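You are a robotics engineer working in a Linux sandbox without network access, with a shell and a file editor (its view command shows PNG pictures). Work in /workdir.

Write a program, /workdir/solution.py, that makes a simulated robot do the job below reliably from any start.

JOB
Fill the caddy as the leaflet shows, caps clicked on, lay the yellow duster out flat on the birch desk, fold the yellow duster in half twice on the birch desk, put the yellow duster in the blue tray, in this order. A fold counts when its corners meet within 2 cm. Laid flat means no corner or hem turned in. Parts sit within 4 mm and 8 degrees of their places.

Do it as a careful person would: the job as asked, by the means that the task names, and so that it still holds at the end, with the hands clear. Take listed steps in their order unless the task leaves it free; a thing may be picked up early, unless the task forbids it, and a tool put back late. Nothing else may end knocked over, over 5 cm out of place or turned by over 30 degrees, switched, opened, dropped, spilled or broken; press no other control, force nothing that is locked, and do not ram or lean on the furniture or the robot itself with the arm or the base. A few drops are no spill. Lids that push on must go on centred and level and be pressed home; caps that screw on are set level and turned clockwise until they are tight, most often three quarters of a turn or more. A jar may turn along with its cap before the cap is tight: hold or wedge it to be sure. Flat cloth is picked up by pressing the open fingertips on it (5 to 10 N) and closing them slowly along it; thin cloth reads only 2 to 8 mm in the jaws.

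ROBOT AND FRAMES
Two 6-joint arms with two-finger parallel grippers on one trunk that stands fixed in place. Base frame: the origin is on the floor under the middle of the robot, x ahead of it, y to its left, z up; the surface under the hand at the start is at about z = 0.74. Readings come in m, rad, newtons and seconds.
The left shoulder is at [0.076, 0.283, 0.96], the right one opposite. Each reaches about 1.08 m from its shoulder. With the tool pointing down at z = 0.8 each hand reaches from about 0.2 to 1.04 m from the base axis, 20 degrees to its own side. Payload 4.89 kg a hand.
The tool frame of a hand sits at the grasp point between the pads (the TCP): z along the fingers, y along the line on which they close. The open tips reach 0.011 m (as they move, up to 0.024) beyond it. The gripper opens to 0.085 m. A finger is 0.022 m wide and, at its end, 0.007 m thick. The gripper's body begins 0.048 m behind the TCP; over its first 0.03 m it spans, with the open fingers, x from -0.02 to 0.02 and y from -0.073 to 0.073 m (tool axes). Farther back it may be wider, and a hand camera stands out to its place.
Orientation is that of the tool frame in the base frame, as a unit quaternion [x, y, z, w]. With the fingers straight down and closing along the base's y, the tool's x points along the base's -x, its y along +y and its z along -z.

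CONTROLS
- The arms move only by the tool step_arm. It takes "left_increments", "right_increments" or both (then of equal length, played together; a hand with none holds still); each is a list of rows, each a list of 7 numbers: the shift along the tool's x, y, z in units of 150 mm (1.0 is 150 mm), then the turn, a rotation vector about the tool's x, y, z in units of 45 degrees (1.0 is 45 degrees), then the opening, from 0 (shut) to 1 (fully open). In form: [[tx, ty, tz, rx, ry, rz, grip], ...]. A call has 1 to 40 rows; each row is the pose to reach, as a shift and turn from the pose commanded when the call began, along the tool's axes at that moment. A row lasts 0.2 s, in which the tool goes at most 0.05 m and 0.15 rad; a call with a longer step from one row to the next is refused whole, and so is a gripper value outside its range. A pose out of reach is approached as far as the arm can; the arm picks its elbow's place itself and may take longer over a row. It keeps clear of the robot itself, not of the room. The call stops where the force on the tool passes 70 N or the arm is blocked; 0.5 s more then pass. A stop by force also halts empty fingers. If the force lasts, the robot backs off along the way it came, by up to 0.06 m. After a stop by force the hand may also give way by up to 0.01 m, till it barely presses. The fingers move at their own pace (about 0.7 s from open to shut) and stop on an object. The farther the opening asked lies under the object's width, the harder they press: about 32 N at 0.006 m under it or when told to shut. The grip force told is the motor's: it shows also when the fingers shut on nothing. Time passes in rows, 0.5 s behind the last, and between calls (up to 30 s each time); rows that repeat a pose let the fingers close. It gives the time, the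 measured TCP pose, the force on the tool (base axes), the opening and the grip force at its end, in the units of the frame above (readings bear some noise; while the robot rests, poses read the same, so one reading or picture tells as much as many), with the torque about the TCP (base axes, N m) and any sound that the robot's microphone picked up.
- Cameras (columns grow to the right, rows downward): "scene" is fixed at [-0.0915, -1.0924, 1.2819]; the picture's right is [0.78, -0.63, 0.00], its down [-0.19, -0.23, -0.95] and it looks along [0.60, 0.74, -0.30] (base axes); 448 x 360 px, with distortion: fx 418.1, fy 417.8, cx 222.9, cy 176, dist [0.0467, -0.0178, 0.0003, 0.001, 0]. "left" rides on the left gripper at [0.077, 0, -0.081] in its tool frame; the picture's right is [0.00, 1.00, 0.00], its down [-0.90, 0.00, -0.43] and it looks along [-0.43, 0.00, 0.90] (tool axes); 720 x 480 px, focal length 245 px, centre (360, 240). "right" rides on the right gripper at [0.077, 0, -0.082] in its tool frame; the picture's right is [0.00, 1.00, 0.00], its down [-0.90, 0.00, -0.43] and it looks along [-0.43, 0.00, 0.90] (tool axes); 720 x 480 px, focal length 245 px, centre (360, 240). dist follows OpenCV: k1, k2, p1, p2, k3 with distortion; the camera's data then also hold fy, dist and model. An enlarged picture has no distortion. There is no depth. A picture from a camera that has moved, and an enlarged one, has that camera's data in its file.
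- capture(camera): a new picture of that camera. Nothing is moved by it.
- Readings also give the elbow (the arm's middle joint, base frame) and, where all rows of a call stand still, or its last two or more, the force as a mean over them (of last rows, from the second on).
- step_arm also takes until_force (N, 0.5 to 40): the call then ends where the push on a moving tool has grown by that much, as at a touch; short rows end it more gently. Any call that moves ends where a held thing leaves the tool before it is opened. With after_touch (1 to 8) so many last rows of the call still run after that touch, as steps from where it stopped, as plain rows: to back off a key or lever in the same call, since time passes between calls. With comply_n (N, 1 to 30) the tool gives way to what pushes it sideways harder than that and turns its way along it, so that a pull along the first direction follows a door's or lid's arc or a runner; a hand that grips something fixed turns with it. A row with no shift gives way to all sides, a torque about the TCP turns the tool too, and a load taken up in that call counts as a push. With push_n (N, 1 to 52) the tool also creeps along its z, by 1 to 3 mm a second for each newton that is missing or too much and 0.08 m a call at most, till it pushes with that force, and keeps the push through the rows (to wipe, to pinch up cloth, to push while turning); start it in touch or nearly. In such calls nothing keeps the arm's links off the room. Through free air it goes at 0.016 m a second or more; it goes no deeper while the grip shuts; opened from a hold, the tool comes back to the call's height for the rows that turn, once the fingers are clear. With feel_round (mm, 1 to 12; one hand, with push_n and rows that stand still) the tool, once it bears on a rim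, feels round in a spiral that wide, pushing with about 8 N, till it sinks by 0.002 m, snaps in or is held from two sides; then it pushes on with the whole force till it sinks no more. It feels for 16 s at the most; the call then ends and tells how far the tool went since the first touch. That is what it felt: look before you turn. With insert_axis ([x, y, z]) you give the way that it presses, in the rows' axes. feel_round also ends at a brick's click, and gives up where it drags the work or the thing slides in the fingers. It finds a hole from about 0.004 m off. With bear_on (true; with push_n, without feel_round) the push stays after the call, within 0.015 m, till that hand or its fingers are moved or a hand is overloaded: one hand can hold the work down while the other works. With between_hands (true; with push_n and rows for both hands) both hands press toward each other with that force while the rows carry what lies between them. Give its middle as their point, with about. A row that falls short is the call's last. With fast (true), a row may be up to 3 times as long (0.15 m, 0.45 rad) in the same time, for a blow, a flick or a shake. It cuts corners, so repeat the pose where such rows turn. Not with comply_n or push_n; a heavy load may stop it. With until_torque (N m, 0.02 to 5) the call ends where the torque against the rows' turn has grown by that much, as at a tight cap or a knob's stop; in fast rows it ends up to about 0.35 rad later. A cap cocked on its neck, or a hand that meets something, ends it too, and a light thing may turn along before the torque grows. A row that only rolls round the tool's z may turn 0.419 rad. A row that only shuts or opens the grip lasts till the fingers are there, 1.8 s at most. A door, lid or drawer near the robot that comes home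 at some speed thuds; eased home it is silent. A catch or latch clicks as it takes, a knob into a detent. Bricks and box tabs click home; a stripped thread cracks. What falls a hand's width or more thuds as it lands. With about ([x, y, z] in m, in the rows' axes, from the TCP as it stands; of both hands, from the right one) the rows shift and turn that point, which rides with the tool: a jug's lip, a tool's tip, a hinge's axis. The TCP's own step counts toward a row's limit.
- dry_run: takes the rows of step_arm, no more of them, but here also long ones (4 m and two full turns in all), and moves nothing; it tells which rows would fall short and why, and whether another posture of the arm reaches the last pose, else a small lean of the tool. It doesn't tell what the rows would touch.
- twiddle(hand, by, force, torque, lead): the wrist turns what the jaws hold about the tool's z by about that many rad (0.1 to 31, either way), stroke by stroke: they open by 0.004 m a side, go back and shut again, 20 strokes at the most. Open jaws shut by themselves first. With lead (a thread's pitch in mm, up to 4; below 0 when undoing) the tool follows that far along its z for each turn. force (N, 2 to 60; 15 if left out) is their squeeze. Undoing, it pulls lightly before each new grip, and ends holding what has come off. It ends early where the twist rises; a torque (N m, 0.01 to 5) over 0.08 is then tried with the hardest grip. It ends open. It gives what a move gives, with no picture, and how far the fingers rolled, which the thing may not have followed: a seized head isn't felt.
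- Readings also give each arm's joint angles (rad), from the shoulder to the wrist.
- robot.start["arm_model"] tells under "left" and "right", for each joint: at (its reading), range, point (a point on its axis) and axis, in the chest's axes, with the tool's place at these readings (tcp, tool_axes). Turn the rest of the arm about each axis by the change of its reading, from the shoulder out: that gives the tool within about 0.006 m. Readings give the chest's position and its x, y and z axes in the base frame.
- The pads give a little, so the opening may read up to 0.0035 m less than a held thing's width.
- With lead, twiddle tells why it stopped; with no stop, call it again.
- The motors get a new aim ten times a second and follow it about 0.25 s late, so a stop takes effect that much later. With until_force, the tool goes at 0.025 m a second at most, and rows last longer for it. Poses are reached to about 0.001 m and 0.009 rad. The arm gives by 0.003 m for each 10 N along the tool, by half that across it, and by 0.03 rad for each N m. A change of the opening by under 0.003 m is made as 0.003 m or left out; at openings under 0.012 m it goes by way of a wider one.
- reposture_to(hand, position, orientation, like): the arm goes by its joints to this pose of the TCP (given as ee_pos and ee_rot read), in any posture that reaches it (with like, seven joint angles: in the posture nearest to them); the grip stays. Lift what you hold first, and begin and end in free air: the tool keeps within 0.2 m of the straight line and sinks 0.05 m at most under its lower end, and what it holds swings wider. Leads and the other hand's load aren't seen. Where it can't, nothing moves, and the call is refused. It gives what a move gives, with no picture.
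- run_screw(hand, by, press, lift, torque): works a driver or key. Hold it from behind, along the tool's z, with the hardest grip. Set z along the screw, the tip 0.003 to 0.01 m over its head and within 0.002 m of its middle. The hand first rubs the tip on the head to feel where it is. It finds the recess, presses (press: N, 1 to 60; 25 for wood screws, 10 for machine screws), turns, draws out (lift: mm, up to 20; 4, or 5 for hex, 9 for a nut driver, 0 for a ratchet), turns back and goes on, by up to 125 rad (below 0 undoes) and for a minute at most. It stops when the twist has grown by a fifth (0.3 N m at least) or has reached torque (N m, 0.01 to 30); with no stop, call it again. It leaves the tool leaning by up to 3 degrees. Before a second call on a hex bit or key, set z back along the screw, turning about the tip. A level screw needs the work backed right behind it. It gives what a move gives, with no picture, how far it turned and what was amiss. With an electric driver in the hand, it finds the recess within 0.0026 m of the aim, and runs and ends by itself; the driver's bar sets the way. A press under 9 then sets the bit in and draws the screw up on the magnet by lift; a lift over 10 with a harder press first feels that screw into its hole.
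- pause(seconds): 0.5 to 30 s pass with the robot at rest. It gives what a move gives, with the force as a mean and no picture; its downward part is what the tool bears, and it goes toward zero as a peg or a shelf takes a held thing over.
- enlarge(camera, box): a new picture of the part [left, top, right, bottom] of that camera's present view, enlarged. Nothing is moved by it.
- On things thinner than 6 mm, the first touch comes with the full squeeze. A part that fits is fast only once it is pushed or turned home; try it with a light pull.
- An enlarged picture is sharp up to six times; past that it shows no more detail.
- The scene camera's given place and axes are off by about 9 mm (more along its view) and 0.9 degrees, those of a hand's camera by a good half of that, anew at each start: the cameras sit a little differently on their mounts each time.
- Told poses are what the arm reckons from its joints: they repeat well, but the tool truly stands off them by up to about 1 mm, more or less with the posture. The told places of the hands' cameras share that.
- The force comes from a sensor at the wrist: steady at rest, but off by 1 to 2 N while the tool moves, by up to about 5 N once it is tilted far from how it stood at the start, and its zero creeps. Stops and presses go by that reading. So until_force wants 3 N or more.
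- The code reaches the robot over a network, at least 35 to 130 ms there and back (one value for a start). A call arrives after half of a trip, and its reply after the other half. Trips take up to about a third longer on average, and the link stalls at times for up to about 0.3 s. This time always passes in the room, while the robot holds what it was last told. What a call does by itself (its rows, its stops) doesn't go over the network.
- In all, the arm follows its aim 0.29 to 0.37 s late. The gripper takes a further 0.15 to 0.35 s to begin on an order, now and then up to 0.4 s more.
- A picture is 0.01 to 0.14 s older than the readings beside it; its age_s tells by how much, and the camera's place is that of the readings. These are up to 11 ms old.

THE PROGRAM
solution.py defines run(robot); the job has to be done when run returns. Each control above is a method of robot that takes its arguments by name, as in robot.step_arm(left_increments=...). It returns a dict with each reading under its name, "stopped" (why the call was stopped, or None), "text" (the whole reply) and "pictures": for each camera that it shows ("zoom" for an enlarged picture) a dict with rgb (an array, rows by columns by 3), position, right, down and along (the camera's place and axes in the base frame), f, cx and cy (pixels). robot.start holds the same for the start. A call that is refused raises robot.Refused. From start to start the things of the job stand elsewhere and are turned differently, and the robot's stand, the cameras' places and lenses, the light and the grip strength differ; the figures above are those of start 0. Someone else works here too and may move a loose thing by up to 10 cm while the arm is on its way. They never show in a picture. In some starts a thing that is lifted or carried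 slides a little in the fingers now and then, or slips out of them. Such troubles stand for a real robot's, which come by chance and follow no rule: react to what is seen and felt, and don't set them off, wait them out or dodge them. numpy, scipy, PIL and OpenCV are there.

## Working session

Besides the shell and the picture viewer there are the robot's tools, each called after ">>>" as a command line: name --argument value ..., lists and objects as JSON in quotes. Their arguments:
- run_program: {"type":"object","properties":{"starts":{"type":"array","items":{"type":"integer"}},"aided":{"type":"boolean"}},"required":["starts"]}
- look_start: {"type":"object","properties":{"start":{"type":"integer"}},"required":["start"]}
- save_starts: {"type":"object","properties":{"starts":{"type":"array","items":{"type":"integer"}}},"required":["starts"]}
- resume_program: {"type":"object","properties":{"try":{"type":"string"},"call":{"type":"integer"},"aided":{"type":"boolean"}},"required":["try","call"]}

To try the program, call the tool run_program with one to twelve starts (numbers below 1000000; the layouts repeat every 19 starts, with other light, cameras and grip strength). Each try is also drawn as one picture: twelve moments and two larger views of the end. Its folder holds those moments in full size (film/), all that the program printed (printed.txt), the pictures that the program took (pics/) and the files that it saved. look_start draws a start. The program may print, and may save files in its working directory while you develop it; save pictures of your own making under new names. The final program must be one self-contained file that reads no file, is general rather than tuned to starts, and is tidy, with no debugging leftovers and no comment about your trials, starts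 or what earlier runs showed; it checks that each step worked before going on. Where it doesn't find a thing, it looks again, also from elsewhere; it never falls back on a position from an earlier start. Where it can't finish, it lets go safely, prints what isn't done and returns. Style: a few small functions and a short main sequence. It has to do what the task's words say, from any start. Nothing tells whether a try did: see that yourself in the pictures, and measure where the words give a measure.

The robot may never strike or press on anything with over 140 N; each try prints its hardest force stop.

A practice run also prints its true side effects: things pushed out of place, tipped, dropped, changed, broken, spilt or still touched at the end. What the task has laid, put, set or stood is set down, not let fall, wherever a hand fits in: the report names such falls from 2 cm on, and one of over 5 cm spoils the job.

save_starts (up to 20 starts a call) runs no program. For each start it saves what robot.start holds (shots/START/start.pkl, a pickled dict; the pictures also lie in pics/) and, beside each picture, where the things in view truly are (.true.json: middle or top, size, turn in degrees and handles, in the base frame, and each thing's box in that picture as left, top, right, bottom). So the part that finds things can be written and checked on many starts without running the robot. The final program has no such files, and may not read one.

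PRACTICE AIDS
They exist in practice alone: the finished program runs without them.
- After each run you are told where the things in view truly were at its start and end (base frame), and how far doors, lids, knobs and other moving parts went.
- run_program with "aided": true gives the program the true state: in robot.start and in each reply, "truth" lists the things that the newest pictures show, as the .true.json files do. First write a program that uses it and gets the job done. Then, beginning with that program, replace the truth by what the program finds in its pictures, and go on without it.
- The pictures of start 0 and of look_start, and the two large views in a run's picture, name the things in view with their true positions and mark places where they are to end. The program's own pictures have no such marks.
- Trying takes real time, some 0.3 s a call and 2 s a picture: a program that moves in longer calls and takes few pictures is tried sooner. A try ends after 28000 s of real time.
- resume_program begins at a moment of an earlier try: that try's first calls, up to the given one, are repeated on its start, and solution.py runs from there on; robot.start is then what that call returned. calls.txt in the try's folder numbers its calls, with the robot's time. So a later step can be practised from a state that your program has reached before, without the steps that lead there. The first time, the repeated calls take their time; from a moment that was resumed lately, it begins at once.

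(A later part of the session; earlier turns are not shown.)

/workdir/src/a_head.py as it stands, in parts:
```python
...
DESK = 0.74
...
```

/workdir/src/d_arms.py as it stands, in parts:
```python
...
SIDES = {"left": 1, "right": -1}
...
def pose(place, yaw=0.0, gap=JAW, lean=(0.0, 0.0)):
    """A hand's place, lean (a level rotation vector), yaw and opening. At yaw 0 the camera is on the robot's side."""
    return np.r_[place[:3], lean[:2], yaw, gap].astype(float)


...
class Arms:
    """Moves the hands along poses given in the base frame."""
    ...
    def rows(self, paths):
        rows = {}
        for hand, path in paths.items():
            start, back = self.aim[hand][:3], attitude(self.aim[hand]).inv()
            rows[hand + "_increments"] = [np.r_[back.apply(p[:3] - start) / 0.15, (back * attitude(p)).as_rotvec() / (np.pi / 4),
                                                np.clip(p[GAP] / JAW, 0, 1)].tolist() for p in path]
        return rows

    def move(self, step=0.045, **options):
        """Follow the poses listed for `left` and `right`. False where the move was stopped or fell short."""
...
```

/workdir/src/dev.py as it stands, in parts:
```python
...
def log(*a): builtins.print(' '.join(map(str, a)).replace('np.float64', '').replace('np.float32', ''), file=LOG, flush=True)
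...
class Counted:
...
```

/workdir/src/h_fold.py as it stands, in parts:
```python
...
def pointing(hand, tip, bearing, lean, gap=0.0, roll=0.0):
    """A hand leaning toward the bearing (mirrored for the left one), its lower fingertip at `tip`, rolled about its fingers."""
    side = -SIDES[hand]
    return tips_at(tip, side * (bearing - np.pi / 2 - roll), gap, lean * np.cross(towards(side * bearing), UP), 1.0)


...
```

```bash
cd /workdir; cat src/b_view.py src/e_survey.py; cat tools/build.sh; ls runs | tail -30
```

```text
# ---------------------------------------------------------------- pictures

CAMERA = np.array([0.077, 0, -0.081])


class View:
    """A picture of the left hand's camera. Its mount error and the desk's colour are shared."""
    mount = np.zeros(6)
    birch = np.ones(3)

    def __init__(self, picture, place, turn):
        self.rgb = cv2.GaussianBlur(picture["rgb"].astype(np.float32), (0, 0), 0.9)
        self.told_eye = place + turn.apply(CAMERA)
        self.told_axes = np.array([picture[k] for k in ("right", "down", "along")])
        self.f, self.centre = picture["f"], np.array([picture["cx"], picture["cy"]])
        self.masks = {}

    @property
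    def eye(self):
        return self.told_eye + View.mount[:3] @ self.told_axes

    @property
    def axes(self):
        return Rotation.from_rotvec(View.mount[3:]).as_matrix().T @ self.told_axes

    def project(self, points):
        seen = (points - self.eye) @ self.axes.T
        return self.centre + self.f * seen[..., :2] / np.maximum(seen[..., 2:], 1e-3)

    def on_plane(self, pixels, z):
        rays = np.c_[(pixels - self.centre) / self.f, np.ones(len(pixels))] @ self.axes
        return self.eye + rays * ((z - self.eye[2]) / np.minimum(rays[:, 2], -1e-3))[:, None]

    def mask(self, colour):
        if not self.masks:
            red, green, blue = np.log((self.rgb + 4) / (View.birch + 4)).transpose(2, 0, 1)
            for name, mask in colours(red - green, blue - green, green).items():
                self.masks[name] = cv2.morphologyEx(mask.astype(np.float32), cv2.MORPH_OPEN, np.ones((3, 3)))
        return self.masks[colour]

    def colours_at(self, points):
        return self.rgb[tuple(np.clip(self.project(points)[:, ::-1].astype(int), 0, np.array(self.rgb.shape[:2]) - 1).T)]

    def shows(self, colour, points):
        """1 where the points have this colour, 0 where they have another, 0.5 where they can't be seen."""
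        mask, pixels = self.mask(colour), self.project(points)
        inside = ((pixels >= 0) & (pixels < mask.shape[::-1])).all(-1)
        column, row = np.moveaxis(np.where(inside[..., None], pixels, 0).astype(int), -1, 0)
        return np.where(inside, mask[row, column], 0.5)

    def explain(self, hull, colours):
        """Take a thing's pixels out of these colours' masks, so that nothing else is seen in them."""
        for colour in colours:
            cv2.fillConvexPoly(self.mask(colour), cv2.convexHull(self.project(hull).astype(np.int32)), 0.5)

    def edges(self, pixels, normals, reach):
        """The strongest edge near each pixel along its normal, and how clear it is (0 to 1)."""
        steps = np.linspace(-reach, reach, 41)
        places = (pixels[:, None] + normals[:, None] * steps[:, None] - 0.5).astype(np.float32)
        strip = cv2.remap(self.rgb, places[..., 0], places[..., 1], cv2.INTER_LINEAR, borderValue=(np.nan,) * 3)
        slope = np.nan_to_num(norm(ndimage.gaussian_filter1d(strip, max(1, 20 / reach), axis=1, order=1))) * 20 / reach
        peak = (slope[:, 1:-1] >= slope[:, :-2]) & (slope[:, 1:-1] >= slope[:, 2:])
        best = (peak * (np.sqrt(slope) * np.exp(-(steps / reach) ** 2))[:, 1:-1]).argmax(1) + 1
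        before, at, after = (slope[np.arange(len(best)), best + k] for k in (-1, 0, 1))
        between = np.clip(0.5 * (before - after) / np.minimum(before - 2 * at + after, -1e-6), -1, 1)
        return pixels + normals * (steps[best] + between * reach / 20)[:, None], np.clip(at / 4 - 0.25, 0, 1) * peak.any(1)


def colours(warm, cool, light):
    """Colour masks from log ratios to the desk: red to green, blue to green, and green itself."""
    return {
        "birch": (abs(warm) < 0.12) & (abs(cool) < 0.13) & (light > -0.6),
        "clutter": (cool > 0.13) | (abs(warm) > 0.3),
        "yellow": (-cool - 1.5 * warm > 0.24) & (abs(warm) < 0.25) & (cool < -0.2) & (light > -2.3),
        "red": warm > 0.42,
        "green": (warm < -0.27) & (cool < 0.08),
        "blue": (cool > 0.42) & (warm < -0.33) | (cool > 0.39) & (warm < -0.12) & (light < -0.45),
        "white": (warm > -0.21) & (warm < -0.05) & (cool > 0.05) & (cool < 0.28) & (light > -0.55),
        "brown": (warm > -0.04) & (warm < 0.16) & (abs(cool) < 0.14) & (light < -0.33),
        "dark": (warm > -0.23) & (warm < 0.05) & (cool > 0.1) & (cool < 0.36) & (light < -0.38),
    }


# ---------------------------------------------------------------- filling the caddy

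WIDE = [150, 0, 570, 280]
LOOKOUTS = (0.59, 0.41), (0.6, 0.55), (0.57, 0.28), (0.7, 0.4), (0.5, 0.47), (0.62, 0.12)


def park(arms, y=-0.4):
    arms.move(right=[but(arms.aim["right"], z=max(arms.aim["right"][Z], 0.85)), pose((0.5, y, 1.05))])


def circle(arms, middle, turn=0.0):
    """Three views from high up, of the desk round `middle`."""
    views = []
    for yaw in (1.4 + turn, turn, turn - 1.4):
        place = np.r_[middle[:2], 1.11] - 0.05 * towards(yaw)
        arms.move(left=[but(arms.aim["left"], z=max(arms.aim["left"][Z], 0.95)), pose(place, yaw)])
        views.append(arms.look(WIDE))
    return views


def meet_caddy(arms):
    """Learn the desk's colour, find the caddy and, on it, how the camera sits on the hand."""
    for middle in ((0.62, 0.35), (0.62, 0.15), (0.6, 0.55), (0.66, 0.35)):
        arms.move(left=[pose((*middle, 1.12))])
        view = arms.look([120, 0, 600, 320])
        desk = view.colours_at(np.c_[RANDOM.uniform((0.47, 0.0), (0.85, 0.55), (3000, 2)), np.full(3000, DESK)])
        View.birch = np.median(desk[(desk[:, 0] > 1.05 * desk[:, 2]) & (desk[:, 2] > 0.5 * desk[:, 1])], axis=0)
        caddy = find_caddy(view, (0.02, 0.02, 0.02, 0, 0, 0.2))
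        if caddy:
            views = []
            for z, yaw in ((1.04, 1.3), (0.92, 1.6), (0.92, 0.0), (0.92, -1.6), (1.04, -1.3)):
                arms.move(left=[pose((*caddy.middle[:2], z), yaw)] * 2)
                views.append(arms.look_at(caddy.middle, 0.21))
            if caddy := calibrate(views):
                return caddy
    raise Trouble("the caddy wasn't found")


def explain(views, things):
    for view in views:
        for thing in things:
            if isinstance(thing, Caddy):
                view.explain(thing.hull(0.006), ("dark", "brown"))
            else:
                view.explain(thing.hull(0.002), {*thing.solid.paints, "dark"} - {None})


def survey(arms, bench, attempt=0):
    """Find all parts that are not yet in the caddy; each attempt looks from elsewhere."""
    views = bench.views = circle(arms, LOOKOUTS[attempt % len(LOOKOUTS)], 0.4 * (attempt % 2))
    bench.loose.clear()
    explain(views, bench.things())
    for solid in (BLOWER, MISTER, TUBE, BRUSH, BLUE_CAP, GREEN_CAP):
        if solid not in bench.placed and (part := find_part(solid, views, bench.things())):
            bench.loose[solid] = part
            explain(views, [part])
            compare('survey', part)  # dev


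#!/bin/bash
# usage: build.sh main.py
cd /workdir/src; cat a_head.py dev.py b_view.py c_models.py d_arms.py e_survey.py $(ls f_*.py g_*.py h_*.py 2>/dev/null) $1 > ../solution.py; python3 -m py_compile ../solution.py; python3 -m pyflakes ../solution.py 2>/dev/null
037_start2
037_start3
037_start4
037_start6
037_start7
037_start8
038_start0
038_start1
038_start11
038_start12
038_start14
038_start16
038_start18
038_start2
038_start4
038_start6
038_start7
038_start8
039_start16
039_start18
039_start19
039_start20
039_start21
039_start22
039_start23
039_start24
039_start25
039_start32
039_start34
039_start36
```

```bash
cd /workdir; cat src/c_models.py
```

```text
# ---------------------------------------------------------------- the things, and finding them

class Solid:
    """A round part. Its profile lists (height, radius, colour above) in mm from the foot up."""

    def __init__(self, name, key, profile):
        self.name, self.key = name, key
        self.heights, self.radii = np.array([ring[:2] for ring in profile]).T / 1000
        self.paints = [ring[2] for ring in profile]
        self.length = self.heights[-1]
        corners = np.vstack([(0, 0), np.c_[self.heights, self.radii], (self.length, 0)])
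        patches = []
        for paint, low, high in zip([self.paints[0], *self.paints[:-1], self.paints[-2]], corners, corners[1:]):
            count = int(norm(high - low) / 0.007) + 1
            for height, radius in low + np.outer((np.arange(count) + 0.5) / count, high - low):
                turns = np.linspace(0, 2 * np.pi, int(radius * 700) + 3, endpoint=False) + height * 99
                rise, flare = (high - low) * radius * 2 * np.pi / count / len(turns)
                patches += [(towards(a) * radius + UP * height, towards(a) * rise - UP * flare, paint) for a in turns]
        self.spots, self.facings, self.spot_paints = map(np.array, zip(*patches))

    def skin(self, feet, axes, grown=0.0):
        """For each place: points all over the surface, their outward area vectors and their colours."""
        side = unit(np.cross(axes, [0.9, 0.43, 0.07]))
        frames = np.stack([side, np.cross(axes, side), axes], 1)
        return feet[:, None] + (self.spots + unit(self.facings) * grown) @ frames, self.facings @ frames, self.spot_paints

    def radius(self, height):
        return np.interp(height, self.heights, self.radii, left=-1, right=-1)


@dataclass
class Part:
    solid: Solid
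    foot: np.ndarray
    axis: np.ndarray

    @property
    def tilt(self):
        return np.arccos(np.clip(self.axis[2], -1, 1))

    @property
    def middle(self):
        return self.at(self.solid.length / 2)

    def at(self, height):
        return self.foot + np.multiply.outer(height, self.axis)

    def nudged(self, change):
        """Shifted by change[:3] and turned about its middle by the rotation vector change[3:]."""
        axis = Rotation.from_rotvec(change[3:]).apply(self.axis)
        return Part(self.solid, self.middle + change[:3] - axis * self.solid.length / 2, axis)

    def hull(self, grown=0.0):
        return self.solid.skin(self.foot[None], self.axis[None], grown)[0][0]

    def holds(self, points):
        height = (points - self.foot) @ self.axis
        return norm(points - self.at(height)) < self.solid.radius(height) - 0.0003

    def distance(self, points):
        height = (points - self.foot) @ self.axis
        levels = np.linspace(0, self.solid.length, 24)
        beside = np.maximum(norm(points - self.at(height))[:, None] - self.solid.radius(levels), 0)
        return np.hypot(beside, height[:, None] - levels).min(1)

    def outline(self, eye):
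        """Points on its rims and flanks with their directions, in 3D."""
        solid, rise = self.solid, (eye - self.foot) @ self.axis
        front = unit(eye - self.at(rise))
        side, away = np.cross(self.axis, front), norm(eye - self.at(rise))
        spokes = lambda turn: np.outer(np.cos(turn), front) + np.outer(np.sin(turn), side)
        slopes = np.r_[1e3, np.diff(solid.radii) / np.diff(solid.heights), -1e3]
        grazing = lambda level, slope: (solid.radius(level) + slope * (rise - level)) / max(away, 1e-6)
        points, directions = [], []
        for k, (height, radius) in enumerate(zip(solid.heights, solid.radii)):
            turn = np.linspace(0, 2 * np.pi, int(radius * 2000) + 4, endpoint=False)
            if solid.paints[k] == solid.paints[k - 1]:
                turn = turn[(np.cos(turn) > grazing(height, slopes[k])) != (np.cos(turn) > grazing(height, slopes[k + 1]))]
            points.append(self.at(height) + radius * spokes(turn))
            directions.append(spokes(turn + np.pi / 2))
            levels = np.arange(solid.heights[k - 1] + 0.001, height - 0.0005, 0.002)
            levels = levels[abs(grazing(levels, slopes[k])) < 1]
            for sign in (-1, 1):
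                out = spokes(sign * np.arccos(grazing(levels, slopes[k])))
                points.append(self.at(levels) + solid.radius(levels)[:, None] * out)
                directions.append(self.axis + slopes[k] * out)
        return np.vstack(points), np.vstack(directions)


MISTER = Solid("mister bottle", "blue", [
    (0, 18.4, None), (36, 18.5, "blue"), (72.5, 18.5, "white"), (77, 18.4, "white"), (82, 15, "white"), (82.1, 10, "white"),
    (94, 10, "white"), (94.1, 6, "white"), (106, 6, None)])
TUBE = Solid("swab tube", "green", [
    (0, 13.4, None), (37.5, 13.5, "green"), (68, 13.5, None), (72, 13.4, "white"), (72.1, 11.5, "white"), (81, 11.5, "white"),
    (81.1, 8.5, None), (89, 8, None)])
BRUSH = Solid("brush", "brown", [
    (0, 6.8, None), (24, 6.8, "brown"), (68, 6.8, None), (81, 6.8, "dark"), (103, 9, "dark"), (112, 7, None)])
BLOWER = Solid("air blower", "red", [
    (0, 15, "dark"), (28, 15, "red"), (38, 21, "red"), (55, 23.5, "red"), (72, 19.5, "red"), (86, 8, "dark"), (86.1, 6, "dark"),
    (118, 2, None)])
BLUE_CAP = Solid("mister cap", "blue", [(0, 13, "blue"), (28, 13, None)])
GREEN_CAP = Solid("tube cap", "green", [(0, 14.5, "green"), (22, 14.5, None)])
CAPS = BLUE_CAP, GREEN_CAP
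SOLIDS = MISTER, TUBE, BRUSH, BLOWER, *CAPS

CADDY_HALF, CADDY_TOP = np.array([0.098, 0.0298]), DESK + 0.034
ON_DESK = (0.02, 0.02, 0, 0, 0, 0.2)
HOLES = {MISTER: (-0.066, 0.020), TUBE: (-0.014, 0.015), BRUSH: (0.026, 0.00825), BLOWER: (0.070, 0.017)}


@dataclass
class Caddy:
    middle: np.ndarray
    yaw: float

    def at(self, along, across=0.0):
        return self.middle + np.multiply.outer(along, towards(self.yaw)) + np.multiply.outer(across, towards(self.yaw + np.pi / 2))

    def nudged(self, change):
        return Caddy(self.middle + change[:3], self.yaw + change[5])

    def hull(self, grown=0.0):
        top = self.at((CADDY_HALF[0] + grown) * np.array([1, 1, -1, -1]), (CADDY_HALF[1] + grown) * np.array([1, -1, 1, -1]))
        return np.vstack([top, top - UP * (CADDY_TOP - DESK)])

    def beyond(self, points):
        """How far the points lie beyond its ends, its sides and its top."""
        offset = (points - self.middle) @ np.array([towards(self.yaw), towards(self.yaw + np.pi / 2), UP]).T
        return np.concatenate([abs(offset[..., :2]) - CADDY_HALF, offset[..., 2:]], -1)

    def holds(self, points):
        return (self.beyond(points) < (0, 0, -0.0005)).all(-1)

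    def distance(self, points):
        return norm(np.maximum(self.beyond(points), 0))

    def outline(self, eye):
        long, short, turn = np.linspace(-0.95, 0.95, 30), np.linspace(-0.85, 0.85, 12), np.linspace(0, 6.02, 24)
        lines = [lambda t, s=s: self.at((long + t) * CADDY_HALF[0], s * CADDY_HALF[1]) for s in (-1, 1)]
        lines += [lambda t, s=s: self.at(s * CADDY_HALF[0], (short + t) * CADDY_HALF[1]) for s in (-1, 1)]
        lines += [lambda t, x=x, r=r: self.at(x + r * np.cos(turn + t), r * np.sin(turn + t)) for x, r in HOLES.values()]
        points, further = (np.vstack([line(t) for line in lines]) for t in (0, 0.01))
        return points, unit(further - points)


def sighted(thing, view, others, reach):
    """The thing's unhidden outline points, each with the edge found for it in the view."""
    points, directions = thing.outline(view.eye)
    rays = points[:, None] + unit(view.eye - points)[:, None] * np.geomspace(0.001, 0.12, 32)[:, None]
    pixels = view.project(points)
    clear = ~np.any([o.holds(rays).any(1) for o in (thing, *others)], axis=0)
    clear &= ((pixels > 0) & (pixels < view.rgb.shape[1::-1])).all(1)
    if not clear.any():
        return None
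    points, pixels = points[clear], pixels[clear]
    normals = unit(view.project(points + directions[clear] * 1e-4) - pixels) @ [[0, 1], [-1, 0]]
    span = max(reach * view.f / ((points.mean(0) - view.eye) @ view.axes[2]), 2.5)
    found, clarity = view.edges(pixels, normals, span)
    return view, points, found, normals * 4 / span, clarity


def refine(thing, views, others=(), slack=(0.01,) * 3 + (0.2,) * 3, reaches=(4, 4, 3, 2, 1.5, 1)):
    """Fit the thing's outline to the edges in the views. Gives it with the share of the outline that was met."""
    slack, so_far = np.array(slack), np.zeros(6)
    for reach in np.array(reaches) / 1000:
        sights = [s for view in views if (s := sighted(thing, view, others, reach))]
        if not sights:
            return thing, 0.0
        pivot = thing.middle

        def misfit(step):
            shift, turn = (step * slack)[:3], Rotation.from_rotvec((step * slack)[3:])
            gaps = [((view.project(pivot + shift + turn.apply(points - pivot)) - found) * normals).sum(1) * clarity
                    for view, points, found, normals, clarity in sights]
            return np.concatenate(gaps + [so_far + step])

        step = least_squares(misfit, np.zeros(6), loss="cauchy", max_nfev=8).x
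        clarity = np.concatenate([sight[4] for sight in sights])
        met = clarity * (abs(misfit(step)[:-6]) < 1.5 * clarity)
        thing, so_far = thing.nudged(step * slack), so_far + step
    return thing, met.mean()


def climb(score, guesses, spread):
    """The best of the guesses after some rounds of keeping the good ones and scattering about them."""
    for shrink in (1, 1, 0.7, 0.5, 0.35, 0.2):
        best = guesses[np.argsort(-score(guesses))[:25]]
        guesses = np.vstack([best, np.repeat(best, 24, 0) + RANDOM.normal(size=(600, len(spread))) * spread * shrink])
    return guesses[score(guesses).argmax()]


def coloured_spots(views, colour, low, high):
    """Places within the left hand's reach that pixels of this colour may lie at."""
    spots = []
    for view in views:
        pixels = np.argwhere(view.mask(colour)[::2, ::2] == 1)[:, ::-1] * 2.0
        spots.append(view.on_plane(pixels, RANDOM.uniform(low, high, len(pixels))))
    spots = np.vstack(spots)
    spots = spots[(spots[:, 0] > 0.35) & (spots[:, 0] < 0.93) & (spots[:, 1] > -0.02) & (spots[:, 1] < 0.8)]
    return RANDOM.choice(spots, 2500) if len(spots) else None


def find_caddy(view, slack, others=()):
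    """Search a view for the caddy. Its holes tell its ends apart."""
    inner = np.array([(x, y) for x in np.linspace(-0.094, 0.094, 12) for y in (-0.026, 0, 0.026)])
    outer = np.array([(x, y) for x in np.linspace(-0.09, 0.09, 8) for y in (-0.036, 0.036)] + [(-0.104, 0), (0.104, 0)] * 3)

    def score(guesses):
        cos, sin = np.cos(guesses[:, 2:]), np.sin(guesses[:, 2:])
        grid = lambda p: np.dstack([guesses[:, :1] + cos * p[:, 0] - sin * p[:, 1], guesses[:, 1:2] + sin * p[:, 0] + cos * p[:, 1],
                                    np.full((len(guesses), len(p)), CADDY_TOP)])
        return ((view.shows("dark", grid(inner)) - view.shows("birch", grid(inner))).mean(1)
                + view.shows("birch", grid(outer)).mean(1))

    spots = coloured_spots([view], "dark", CADDY_TOP, CADDY_TOP)
    if spots is None:
        return None
    guess = climb(score, np.c_[spots[:, :2], RANDOM.uniform(0, np.pi, len(spots))], np.array([0.006, 0.006, 0.08]))
    fits = [refine(Caddy(np.r_[guess[:2], CADDY_TOP], yaw), [view], others, slack, (12, 10, 8, 6, 4, 3, 2, 1.2))
            for yaw in (guess[2], guess[2] - np.pi)]
    log('caddy', [round(f[1], 2) for f in fits])  # dev
    caddy, met = max(fits, key=lambda fit: fit[1])
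    return caddy if met > 0.6 else None


def calibrate(views):
    """Find the camera's mount error from several views of the caddy. Gives the caddy, or None if they disagree."""
    found = [(view, caddy) for view in views if (caddy := find_caddy(view, (0.02, 0.02, 0.02, 0, 0, 0.2)))]
    if len(found) < 3:
        return None
    seen, first = [(view, view.project(caddy.hull()[:4])) for view, caddy in found], found[0][1]

    def misfit(guess):
        View.mount, points = guess[:6], Caddy(np.r_[guess[6:8], CADDY_TOP], guess[8]).hull()[:4]
        gaps = [(view.project(points) - pixels).ravel() / view.f / 0.001 for view, pixels in seen]
        return np.concatenate(gaps + [guess[:6] / (0.005, 0.005, 0.008, 0.008, 0.008, 0.008)])

    guess = least_squares(misfit, np.r_[View.mount, first.middle[:2], first.yaw], loss="soft_l1", x_scale=0.01).x
    log('calibrate', len(found), np.round(guess * 1e3, 1), np.round(np.percentile(abs(misfit(guess)), [50, 90, 100]), 2))  # dev
    if np.percentile(abs(misfit(guess)), 90) > 3:
        View.mount = np.zeros(6)
        return None
    return Caddy(np.r_[guess[6:8], CADDY_TOP], guess[8])


def likeness(solid, feet, axes, views):
    """For each place, from -1 to 1: how far the solid's seen surface has the right colours, and its surroundings others."""
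    points, facings, paints = solid.skin(feet, axes)
    total, seen = 0, 0
    for view in views:
        areas = np.maximum(facings @ unit(view.eye - feet)[..., None], 0)[..., 0]
        side = unit(np.cross(axes, view.eye - feet))[:, None]
        for paint in sorted({*paints} - {None}):
            here = paints == paint
            area, levels = areas[:, here] * (2 if paint == solid.key else 1), np.unique(solid.spots[here, 2].round(2))
            spine, reach = feet[:, None] + axes[:, None] * levels[:, None], side * (solid.radii.max() + 0.005)
            spill = np.mean([view.shows(paint, spine + k * reach) for k in (-1, 1)], axis=(0, 2))
            total += (area * (2 * view.shows(paint, points[:, here]) - 1 - spill[:, None])).sum(1)
            seen += area.sum(1)
    return total / seen


def find_part(solid, views, others, expected=None):
    """Search the views for a part that rests on the desk or the board in any attitude, and fit it."""
    key = solid.paints.index(solid.key)
    key_level = solid.heights[key:key + 2].mean()

    def placed(guesses):
        axes = Rotation.from_rotvec(np.c_[guesses[:, 2:], np.zeros(len(guesses))]).apply(UP)
        depth = (solid.radii * norm(axes[:, :2])[:, None] - (solid.heights - key_level) * axes[:, 2:]).max(1)
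        return np.c_[guesses[:, :2], DESK + 0.003 + depth] - axes * key_level, axes

    spots = coloured_spots(views, solid.key, DESK + 0.01, DESK + 0.01 + key_level)
    if spots is None:
        return None
    starts = []
    for most in (0.0, 0.5, 1.7):
        guesses = np.c_[spots[:, :2], RANDOM.uniform(-most, most, (len(spots), 2))]
        starts.append(climb(lambda g: likeness(solid, *placed(g), views), guesses, np.array([0.004, 0.004, 0.1 * most, 0.1 * most])))
    lying = [towards(angle)[:2] * np.pi / 2 for angle in np.arange(0, 3, 0.52)] if solid in CAPS else [-starts[-1][2:]]
    starts += [np.r_[starts[-1][:2], tipped] for tipped in lying]
    parts = [Part(solid, foot, axis) for foot, axis in zip(*placed(np.array(starts)))] + [expected] * bool(expected)
    fits = [rated(part, views, others) for part in parts]
    part, rating = max(fits, key=lambda fit: fit[1])
    log('find', solid.name, [(round(f[1], 2), round(np.degrees(f[0].tilt))) for f in fits])  # dev
    if rating < 0.8:
        return None
    return mouth_down(part, views) if solid in CAPS else part


def rated(part, views, others, **options):
    """The part fitted to the views, and how well its outline and its colours then agree with them (2 at best)."""
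    part, met = refine(part, views, others, **options)
    return part, met + likeness(part.solid, part.foot[None], part.axis[None], views)[0]


def mouth_down(cap, views):
    """The cap with its foot at its open end, which looks darker than the closed one."""
    def brightness(cap):
        view = max(views, key=lambda view: unit(cap.foot - view.eye) @ cap.axis)
        (points,), (facings,), _ = cap.solid.skin(cap.foot[None], cap.axis[None])
        facings, sight = unit(facings), unit(view.eye - cap.foot)
        end, side = norm(points - cap.foot) < 0.008, (abs(facings @ cap.axis) < 0.1) & (facings @ sight > 0.1)
        if -sight @ cap.axis < 0.15 or not side.any():
            return 0.65
        return view.colours_at(points[end]).mean() / view.colours_at(points[side]).mean() / (0.85 - 0.6 * cap.axis[Z])

    log('mouth', r3([brightness(cap), brightness(Part(cap.solid, cap.at(cap.solid.length), -cap.axis))], 2))  # dev
    return min(cap, Part(cap.solid, cap.at(cap.solid.length), -cap.axis), key=brightness)
```

```bash
cd /workdir; for d in runs/039_start*; do echo == $d; grep -n "would meet" $d/log.txt | head -3 | cut -c1-330; done
```

```text
== runs/039_start16
== runs/039_start18
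451:  #291 t=644.9 re=1472 l n=35 aim=[0.388, 0.138, 0.777, -1.031, -0.199, 0.191, 0.07] d=[-3.6, 24.7, -33.4] F=[-0.4, 0.1, 0.1] op=0.0699 gf=0.1 ['left hand out of reach, approached as far as the arm can: row 24 (row 24: the arm would meet the rob'] 
452:  #291 t=644.9 re=1472 r n=35 aim=[0.388, -0.15, 0.777, 1.031, -0.199, -0.191, 0.07] d=[-4.0, -19.0, -33.3] F=[-2.3, 0.9, 4.5] op=0.0703 gf=0.1 ['left hand out of reach, approached as far as the arm can: row 24 (row 24: the arm would meet the rob'] 
468:  #297 t=660.8 re=1491 l n=35 aim=[0.388, 0.137, 0.777, -1.031, -0.199, 0.191, 0.07] d=[-3.9, 20.7, -32.7] F=[-0.7, -0.1, 0.2] op=0.0699 gf=0.1 ['left hand out of reach, approached as far as the arm can: row 25 (row 25: the arm would meet the rob'] 
== runs/039_start19
== runs/039_start20
== runs/039_start21
455:  #280 t=605.5 re=1414 l n=35 aim=[0.387, 0.162, 0.777, -1.031, -0.199, 0.191, 0.07] d=[-4.1, 27.5, -33.2] F=[2.6, 2.6, -1.5] op=0.0699 gf=0.1 ['right hand out of reach, approached as far as the arm can: row 22 (row 22: the arm would meet the ro'] 
456:  #280 t=605.5 re=1414 r n=35 aim=[0.387, -0.13, 0.777, 1.031, -0.199, -0.191, 0.07] d=[-4.5, -33.7, -33.5] F=[-0.2, -0.1, 1.5] op=0.0699 gf=0.2 ['right hand out of reach, approached as far as the arm can: row 22 (row 22: the arm would meet the ro'] 
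459:  #282 t=609.2 re=1421 l n=5 aim=[0.371, 0.25, 0.89, -1.03, -0.199, 0.19, 0.05] d=[-0.1, 0.4, -73.3] F=[2.7, 1.8, -1.9] op=0.05 gf=0.1 ['right hand out of reach, approached as far as the arm can: row 3 (row 3: the arm would meet the robo'] 
== runs/039_start22
393:  #253 t=544.1 re=1203 l n=35 aim=[0.387, 0.22, 0.777, -1.031, -0.199, 0.191, 0.07] d=[-3.0, 61.0, -32.8] F=[-3.5, -0.3, 0.9] op=0.07 gf=0.1 ['right hand out of reach, approached as far as the arm can: row 15 (row 15: the arm would meet the ro'] 
394:  #253 t=544.1 re=1203 r n=35 aim=[0.387, -0.068, 0.777, 1.031, -0.199, -0.191, 0.07] d=[-3.8, -59.0, -27.7] F=[-3.9, -1.1, 0.6] op=0.07 gf=0.0 ['right hand out of reach, approached as far as the arm can: row 15 (row 15: the arm would meet the ro'] 
395:  #254 t=545.8 re=1205 l n=6 aim=[0.372, 0.341, 0.744, -1.031, -0.197, 0.185, 0.05] d=[9.5, -48.6, -0.9] F=[-4.2, -1.4, 1.3] op=0.05 gf=0.1 ['right hand out of reach, approached as far as the arm can: row 2 (row 2: the arm would meet the robo'] 
== runs/039_start23
395:  #243 t=537.3 re=1196 l n=35 aim=[0.388, 0.221, 0.777, -1.031, -0.199, 0.191, 0.07] d=[-4.2, 59.5, -33.3] F=[-0.9, 6.3, 0.6] op=0.0703 gf=0.2 ['right hand out of reach, approached as far as the arm can: row 15 (row 15: the arm would meet the ro'] 
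396:  #243 t=537.3 re=1196 r n=35 aim=[0.388, -0.073, 0.777, 1.031, -0.199, -0.191, 0.07] d=[-4.8, -60.2, -28.0] F=[0.4, -3.9, 0.3] op=0.0703 gf=0.1 ['right hand out of reach, approached as far as the arm can: row 15 (row 15: the arm would meet the ro'] 
397:  #244 t=538.8 re=1198 l n=6 aim=[0.376, 0.281, 0.777, -1.031, -0.199, 0.191, 0.05] d=[4.9, 11.3, -33.4] F=[-0.9, 6.2, -0.1] op=0.0504 gf=0.1 ['right hand out of reach, approached as far as the arm can: row 2 (row 2: the arm would meet the robo'] 
== runs/039_start24
== runs/039_start25
579:  #345 t=779.4 re=1872 l n=35 aim=[0.387, 0.163, 0.777, -1.031, -0.199, 0.191, 0.07] d=[-3.8, 37.7, -33.0] F=[-2.0, 0.8, -2.3] op=0.0705 gf=0.1 ['right hand out of reach, approached as far as the arm can: row 20 (row 20: the arm would meet the ro'] 
580:  #345 t=779.4 re=1872 r n=35 aim=[0.387, -0.124, 0.777, 1.031, -0.199, -0.191, 0.07] d=[-5.1, -41.5, -33.5] F=[-1.8, -1.0, 2.4] op=0.0699 gf=0.0 ['right hand out of reach, approached as far as the arm can: row 20 (row 20: the arm would meet the ro'] 
583:  #347 t=783.3 re=1878 l n=5 aim=[0.371, 0.26, 0.89, -1.026, -0.2, 0.193, 0.05] d=[-0.6, 0.3, -73.3] F=[-2.6, 0.4, -2.6] op=0.0505 gf=0.0 ['right hand out of reach, approached as far as the arm can: row 3 (row 3: the arm would meet the robo'] 
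== runs/039_start32
== runs/039_start34
402:  #269 t=588.7 re=1146 l n=35 aim=[0.387, 0.163, 0.777, -1.031, -0.199, 0.191, 0.07] d=[-3.9, 28.3, -33.4] F=[-0.9, -0.2, 0.2] op=0.0705 gf=0.1 ['right hand out of reach, approached as far as the arm can: row 22 (row 22: the arm would meet the ro'] 
403:  #269 t=588.7 re=1146 r n=35 aim=[0.387, -0.13, 0.777, 1.031, -0.199, -0.191, 0.07] d=[-4.1, -35.0, -33.5] F=[0.3, 1.2, 0.1] op=0.0705 gf=0.0 ['right hand out of reach, approached as far as the arm can: row 22 (row 22: the arm would meet the ro'] 
406:  #271 t=592.6 re=1150 l n=5 aim=[0.371, 0.251, 0.89, -1.036, -0.197, 0.191, 0.05] d=[-0.5, -0.9, -73.6] F=[-1.2, -0.6, 0.3] op=0.0505 gf=0.1 ['right hand out of reach, approached as far as the arm can: row 3 (row 3: the arm would meet the robo'] 
== runs/039_start36
645:  #390 t=856.3 re=2083 l n=35 aim=[0.386, 0.187, 0.777, -1.031, -0.199, 0.191, 0.07] d=[-3.7, 61.0, -33.4] F=[0.6, -0.4, 0.3] op=0.07 gf=0.1 ['right hand out of reach, approached as far as the arm can: row 15 (row 15: the arm would meet the ro'] 
646:  #390 t=856.3 re=2083 r n=35 aim=[0.386, -0.098, 0.777, 1.031, -0.199, -0.191, 0.07] d=[-4.4, -60.0, -28.7] F=[1.5, 2.1, -0.5] op=0.0704 gf=0.1 ['right hand out of reach, approached as far as the arm can: row 15 (row 15: the arm would meet the ro'] 
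649:  #392 t=860.4 re=2087 l n=5 aim=[0.37, 0.308, 0.89, -1.032, -0.202, 0.197, 0.05] d=[0.9, 0.0, -109.5] F=[-0.5, -0.9, -0.5] op=0.05 gf=0.1 ['right hand out of reach, approached as far as the arm can: row 2 (row 2: the arm would meet the robo'] 
```

```bash
cd /workdir; grep -h "would meet" runs/039_start22/log.txt | head -1 | cut -c1-600; grep -rn "would meet" runs/039_start22/calls.txt runs/039_start22/printed.txt | head -3 | cut -c1-400
cat > src/x7.py <<'EOF'
import re
def run(robot):
    robot = Counted(robot)
    arms = Arms(robot)
    first = True
    for hand in ("right", "left"):
        s = SIDES[hand]
        other = "left" if hand == "right" else "right"
        arms.move(**{other: [pose((0.5, -s * 0.5, 1.1))]})
        arms.move(**{hand: [pointing(hand, np.array([0.43, s * 0.2, 0.87]), 1.38, 1.05, 0.07)]})
        for height in ((-0.033, 0.0, 0.08) if hand == "right" else (-0.033,)):
          for lean in ((1.05, 0.95, 1.15) if hand == "right" and height < 0 else (1.05,)):
            for bearing in (1.3, 1.38, 1.45, 1.52, 1.57):
                out = []
                for y in (0.32, 0.24, 0.16, 0.08, 0.0, -0.07, -0.14):
                    xs = 0.41 - 0.002 * np.arange(38)
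                    path = np.array([pointing(hand, np.array([0.43, s * y, 0.87]), bearing, lean, 0.07), pointing(hand, np.array([0.42, s * y, DESK + height]), bearing, lean, 0.07)] + [pointing(hand, np.array([x, s * y, DESK + height]), bearing, lean, 0.07) for x in xs])
                    r = robot.dry_run(**arms.rows({hand: path}))
                    if first: log(r.keys(), r['text']); first = False
                    m = re.search(r'[Rr]ows? (\d+)', r['text'])
                    out.append((round(float(xs[int(m.group(1)) - 3]), 3) if int(m.group(1)) >= 3 else 'r' + m.group(1)) if m else None)
                    if m and bearing == 1.38 and y == 0.08: log(r['text'][:600])
                log('LIMIT', hand, height, lean, bearing, out)
EOF
bash tools/build.sh x7.py
```

```text
  #253 t=544.1 re=1203 l n=35 aim=[0.387, 0.22, 0.777, -1.031, -0.199, 0.191, 0.07] d=[-3.0, 61.0, -32.8] F=[-3.5, -0.3, 0.9] op=0.07 gf=0.1 ['right hand out of reach, approached as far as the arm can: row 15 (row 15: the arm would meet the ro'] 
```

>>> run_program --starts '[22]' --aided true

```text
start 22: the program ran to its end; ended at 23 s after 214 calls; force stops 0; side effects: none; picture: runs/040_start22/film.png
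truly, at the start (base frame, m): cleaning caddy middle [0.741, 0.479, 0.757], turned -107.0 degrees; mister bottle middle [0.449, 0.586, 0.759], turned 180.0 degrees; swab tube middle [0.597, 0.491, 0.786], turned 134.0 degrees; dusting brush middle [0.592, 0.41, 0.802], turned -91.0 degrees; air blower middle [0.462, 0.315, 0.805], turned 16.0 degrees; mister cap middle [0.52, 0.437, 0.76], turned 81.0 degrees; tube cap middle [0.467, 0.408, 0.757], turned -17.0 degrees; yellow duster middle [0.657, 0.102, 0.759], its own corners [[0.612, 0.067, 0.741], [0.572, 0.148, 0.774], [0.739, 0.082, 0.741], [0.706, 0.006, 0.747]], 22% lying open; birch desk top [0.799, 0.087, 0.74], turned 90.0 degrees; blue tray top [0.652, -0.296, 0.744], turned -69.0 degrees; blue tray middle [0.652, -0.296, 0.754], turned -69.0 degrees; bottle board middle [0.544, 0.411, 0.754], turned -91.0 degrees; caddy leaflet middle [0.995, 0.391, 0.873], turned -87.0 degrees
truly, at the end (base frame, m): cleaning caddy middle [0.741, 0.479, 0.757], turned -107.0 degrees; mister bottle middle [0.449, 0.586, 0.759], turned 180.0 degrees; swab tube middle [0.597, 0.491, 0.786], turned 134.0 degrees; dusting brush middle [0.592, 0.41, 0.802], turned -91.0 degrees; air blower middle [0.462, 0.315, 0.805], turned 16.0 degrees; mister cap middle [0.52, 0.437, 0.76], turned 81.0 degrees; tube cap middle [0.467, 0.408, 0.757], turned -17.0 degrees; yellow duster middle [0.657, 0.102, 0.759], its own corners [[0.612, 0.067, 0.741], [0.572, 0.148, 0.774], [0.739, 0.082, 0.741], [0.706, 0.006, 0.747]], 22% lying open; birch desk top [0.799, 0.087, 0.74], turned 90.0 degrees; blue tray top [0.652, -0.296, 0.744], turned -69.0 degrees; bottle board middle [0.544, 0.411, 0.754], turned -91.0 degrees; blue tray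 middle [0.652, -0.296, 0.754], turned -69.0 degrees
```

```bash
cd /workdir; grep -v "^  #" runs/040_start22/log.txt | cut -c1-700
```

```text
dict_keys(['stopped', 'text', 'right hand would fall short', 'truth', 'pictures']) right hand would fall short: row 34, 35, 36, 37, 38, 39, 40 (row 34: the arm would meet the robot's body; short by 0.003 m and 0.0 rad; no clear posture reaches the last pose from here; it does with the tool turned by [-0.244, 0.07, 0.0] rad about the base axes)
LIMIT right -0.033 1.05 1.3 [0.348, 0.374, 0.402, 0.364, 0.342, None, None]
right hand would fall short: row 31, 32, 33, 34, 35, 36, 37, 38, 39, 40 (row 31: the arm would meet the robot's body; short by 0.004 m and 0.0 rad; no clear posture reaches the last pose from here; it does with the tool turned by [-0.262, 0.052, 0.0] rad about the base axes)
LIMIT right -0.033 1.05 1.38 [None, 0.354, 0.38, 0.354, None, None, None]
LIMIT right -0.033 1.05 1.45 [None, 0.34, 0.356, 0.344, None, None, None]
LIMIT right -0.033 1.05 1.52 [None, None, None, None, None, None, None]
LIMIT right -0.033 1.05 1.57 [None, None, None, None, None, None, None]
LIMIT right -0.033 0.95 1.3 [0.36, 0.38, 0.388, 0.346, 0.338, None, None]
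right hand would fall short: row 39, 40 (row 39: the arm would meet the robot's body; short by 0.004 m and 0.0 rad; no clear posture reaches the last pose from here; it does with the tool turned by [-0.262, 0.052, 0.0] rad about the base axes)
LIMIT right -0.033 0.95 1.38 [0.342, 0.36, 0.368, 0.338, None, None, None]
LIMIT right -0.033 0.95 1.45 [None, 0.346, 0.348, None, None, None, None]
LIMIT right -0.033 0.95 1.52 [None, None, None, None, None, None, None]
LIMIT right -0.033 0.95 1.57 [None, None, None, None, None, None, None]
LIMIT right -0.033 1.15 1.3 [None, 0.366, 0.41, 0.376, 0.338, None, None]
right hand would fall short: row 25, 26, 27, 28, 29, 30, 31, 32, 33, 34, 35, 36, 37, 38, 39, 40 (row 25: the arm would meet the robot's body; short by 0.004 m and 0.0 rad; no clear posture reaches the last pose from here; it does with the tool turned by [-0.175, 0.105, 0.175] rad about the base axes)
LIMIT right -0.033 1.15 1.38 [None, 0.346, 0.384, 0.366, None, None, None]
LIMIT right -0.033 1.15 1.45 [None, None, 0.356, 0.354, None, None, None]
LIMIT right -0.033 1.15 1.52 [None, None, None, 0.34, None, None, None]
LIMIT right -0.033 1.15 1.57 [None, None, None, None, None, None, None]
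LIMIT right 0.0 1.05 1.3 [0.348, 0.38, 0.386, 0.36, None, None, None]
right hand would fall short: row 33, 34, 35, 36, 37, 38, 39, 40 (row 33: the arm would meet the robot's body; short by 0.003 m and 0.0 rad; no clear posture reaches the last pose from here; it does with the tool turned by [-0.262, 0.052, 0.0] rad about the base axes)
LIMIT right 0.0 1.05 1.38 [None, 0.362, 0.366, 0.35, None, None, None]
LIMIT right 0.0 1.05 1.45 [None, 0.344, 0.35, 0.336, None, None, None]
LIMIT right 0.0 1.05 1.52 [None, None, None, None, None, None, None]
LIMIT right 0.0 1.05 1.57 [None, None, None, None, None, None, None]
LIMIT right 0.08 1.05 1.3 [0.352, 0.368, 0.384, 0.34, None, None, None]
right hand would fall short: row 39, 40 (row 39: the arm would meet the robot's body; short by 0.003 m and 0.0 rad; no clear posture reaches the last pose from here; it does with the tool turned by [-0.262, 0.052, 0.0] rad about the base axes)
LIMIT right 0.08 1.05 1.38 [0.34, 0.336, 0.366, 0.338, None, None, None]
LIMIT right 0.08 1.05 1.45 [None, None, 0.348, None, None, None, None]
LIMIT right 0.08 1.05 1.52 [None, None, None, None, None, None, None]
LIMIT right 0.08 1.05 1.57 [None, None, None, None, None, None, None]
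LIMIT left -0.033 1.05 1.3 [0.348, 0.376, 0.402, 0.364, 0.342, None, None]
left hand would fall short: row 31, 32, 33, 34, 35, 36, 37, 38, 39, 40 (row 31: the arm would meet the robot's body; short by 0.004 m and 0.0 rad; no clear posture reaches the last pose from here; it does with the tool turned by [-0.192, 0.052, -0.157] rad about the base axes)
LIMIT left -0.033 1.05 1.38 [None, 0.356, 0.38, 0.354, None, None, None]
LIMIT left -0.033 1.05 1.45 [None, 0.34, 0.358, 0.344, None, None, None]
LIMIT left -0.033 1.05 1.52 [None, None, None, None, None, None, None]
LIMIT left -0.033 1.05 1.57 [None, None, None, None, None, None, None]
```

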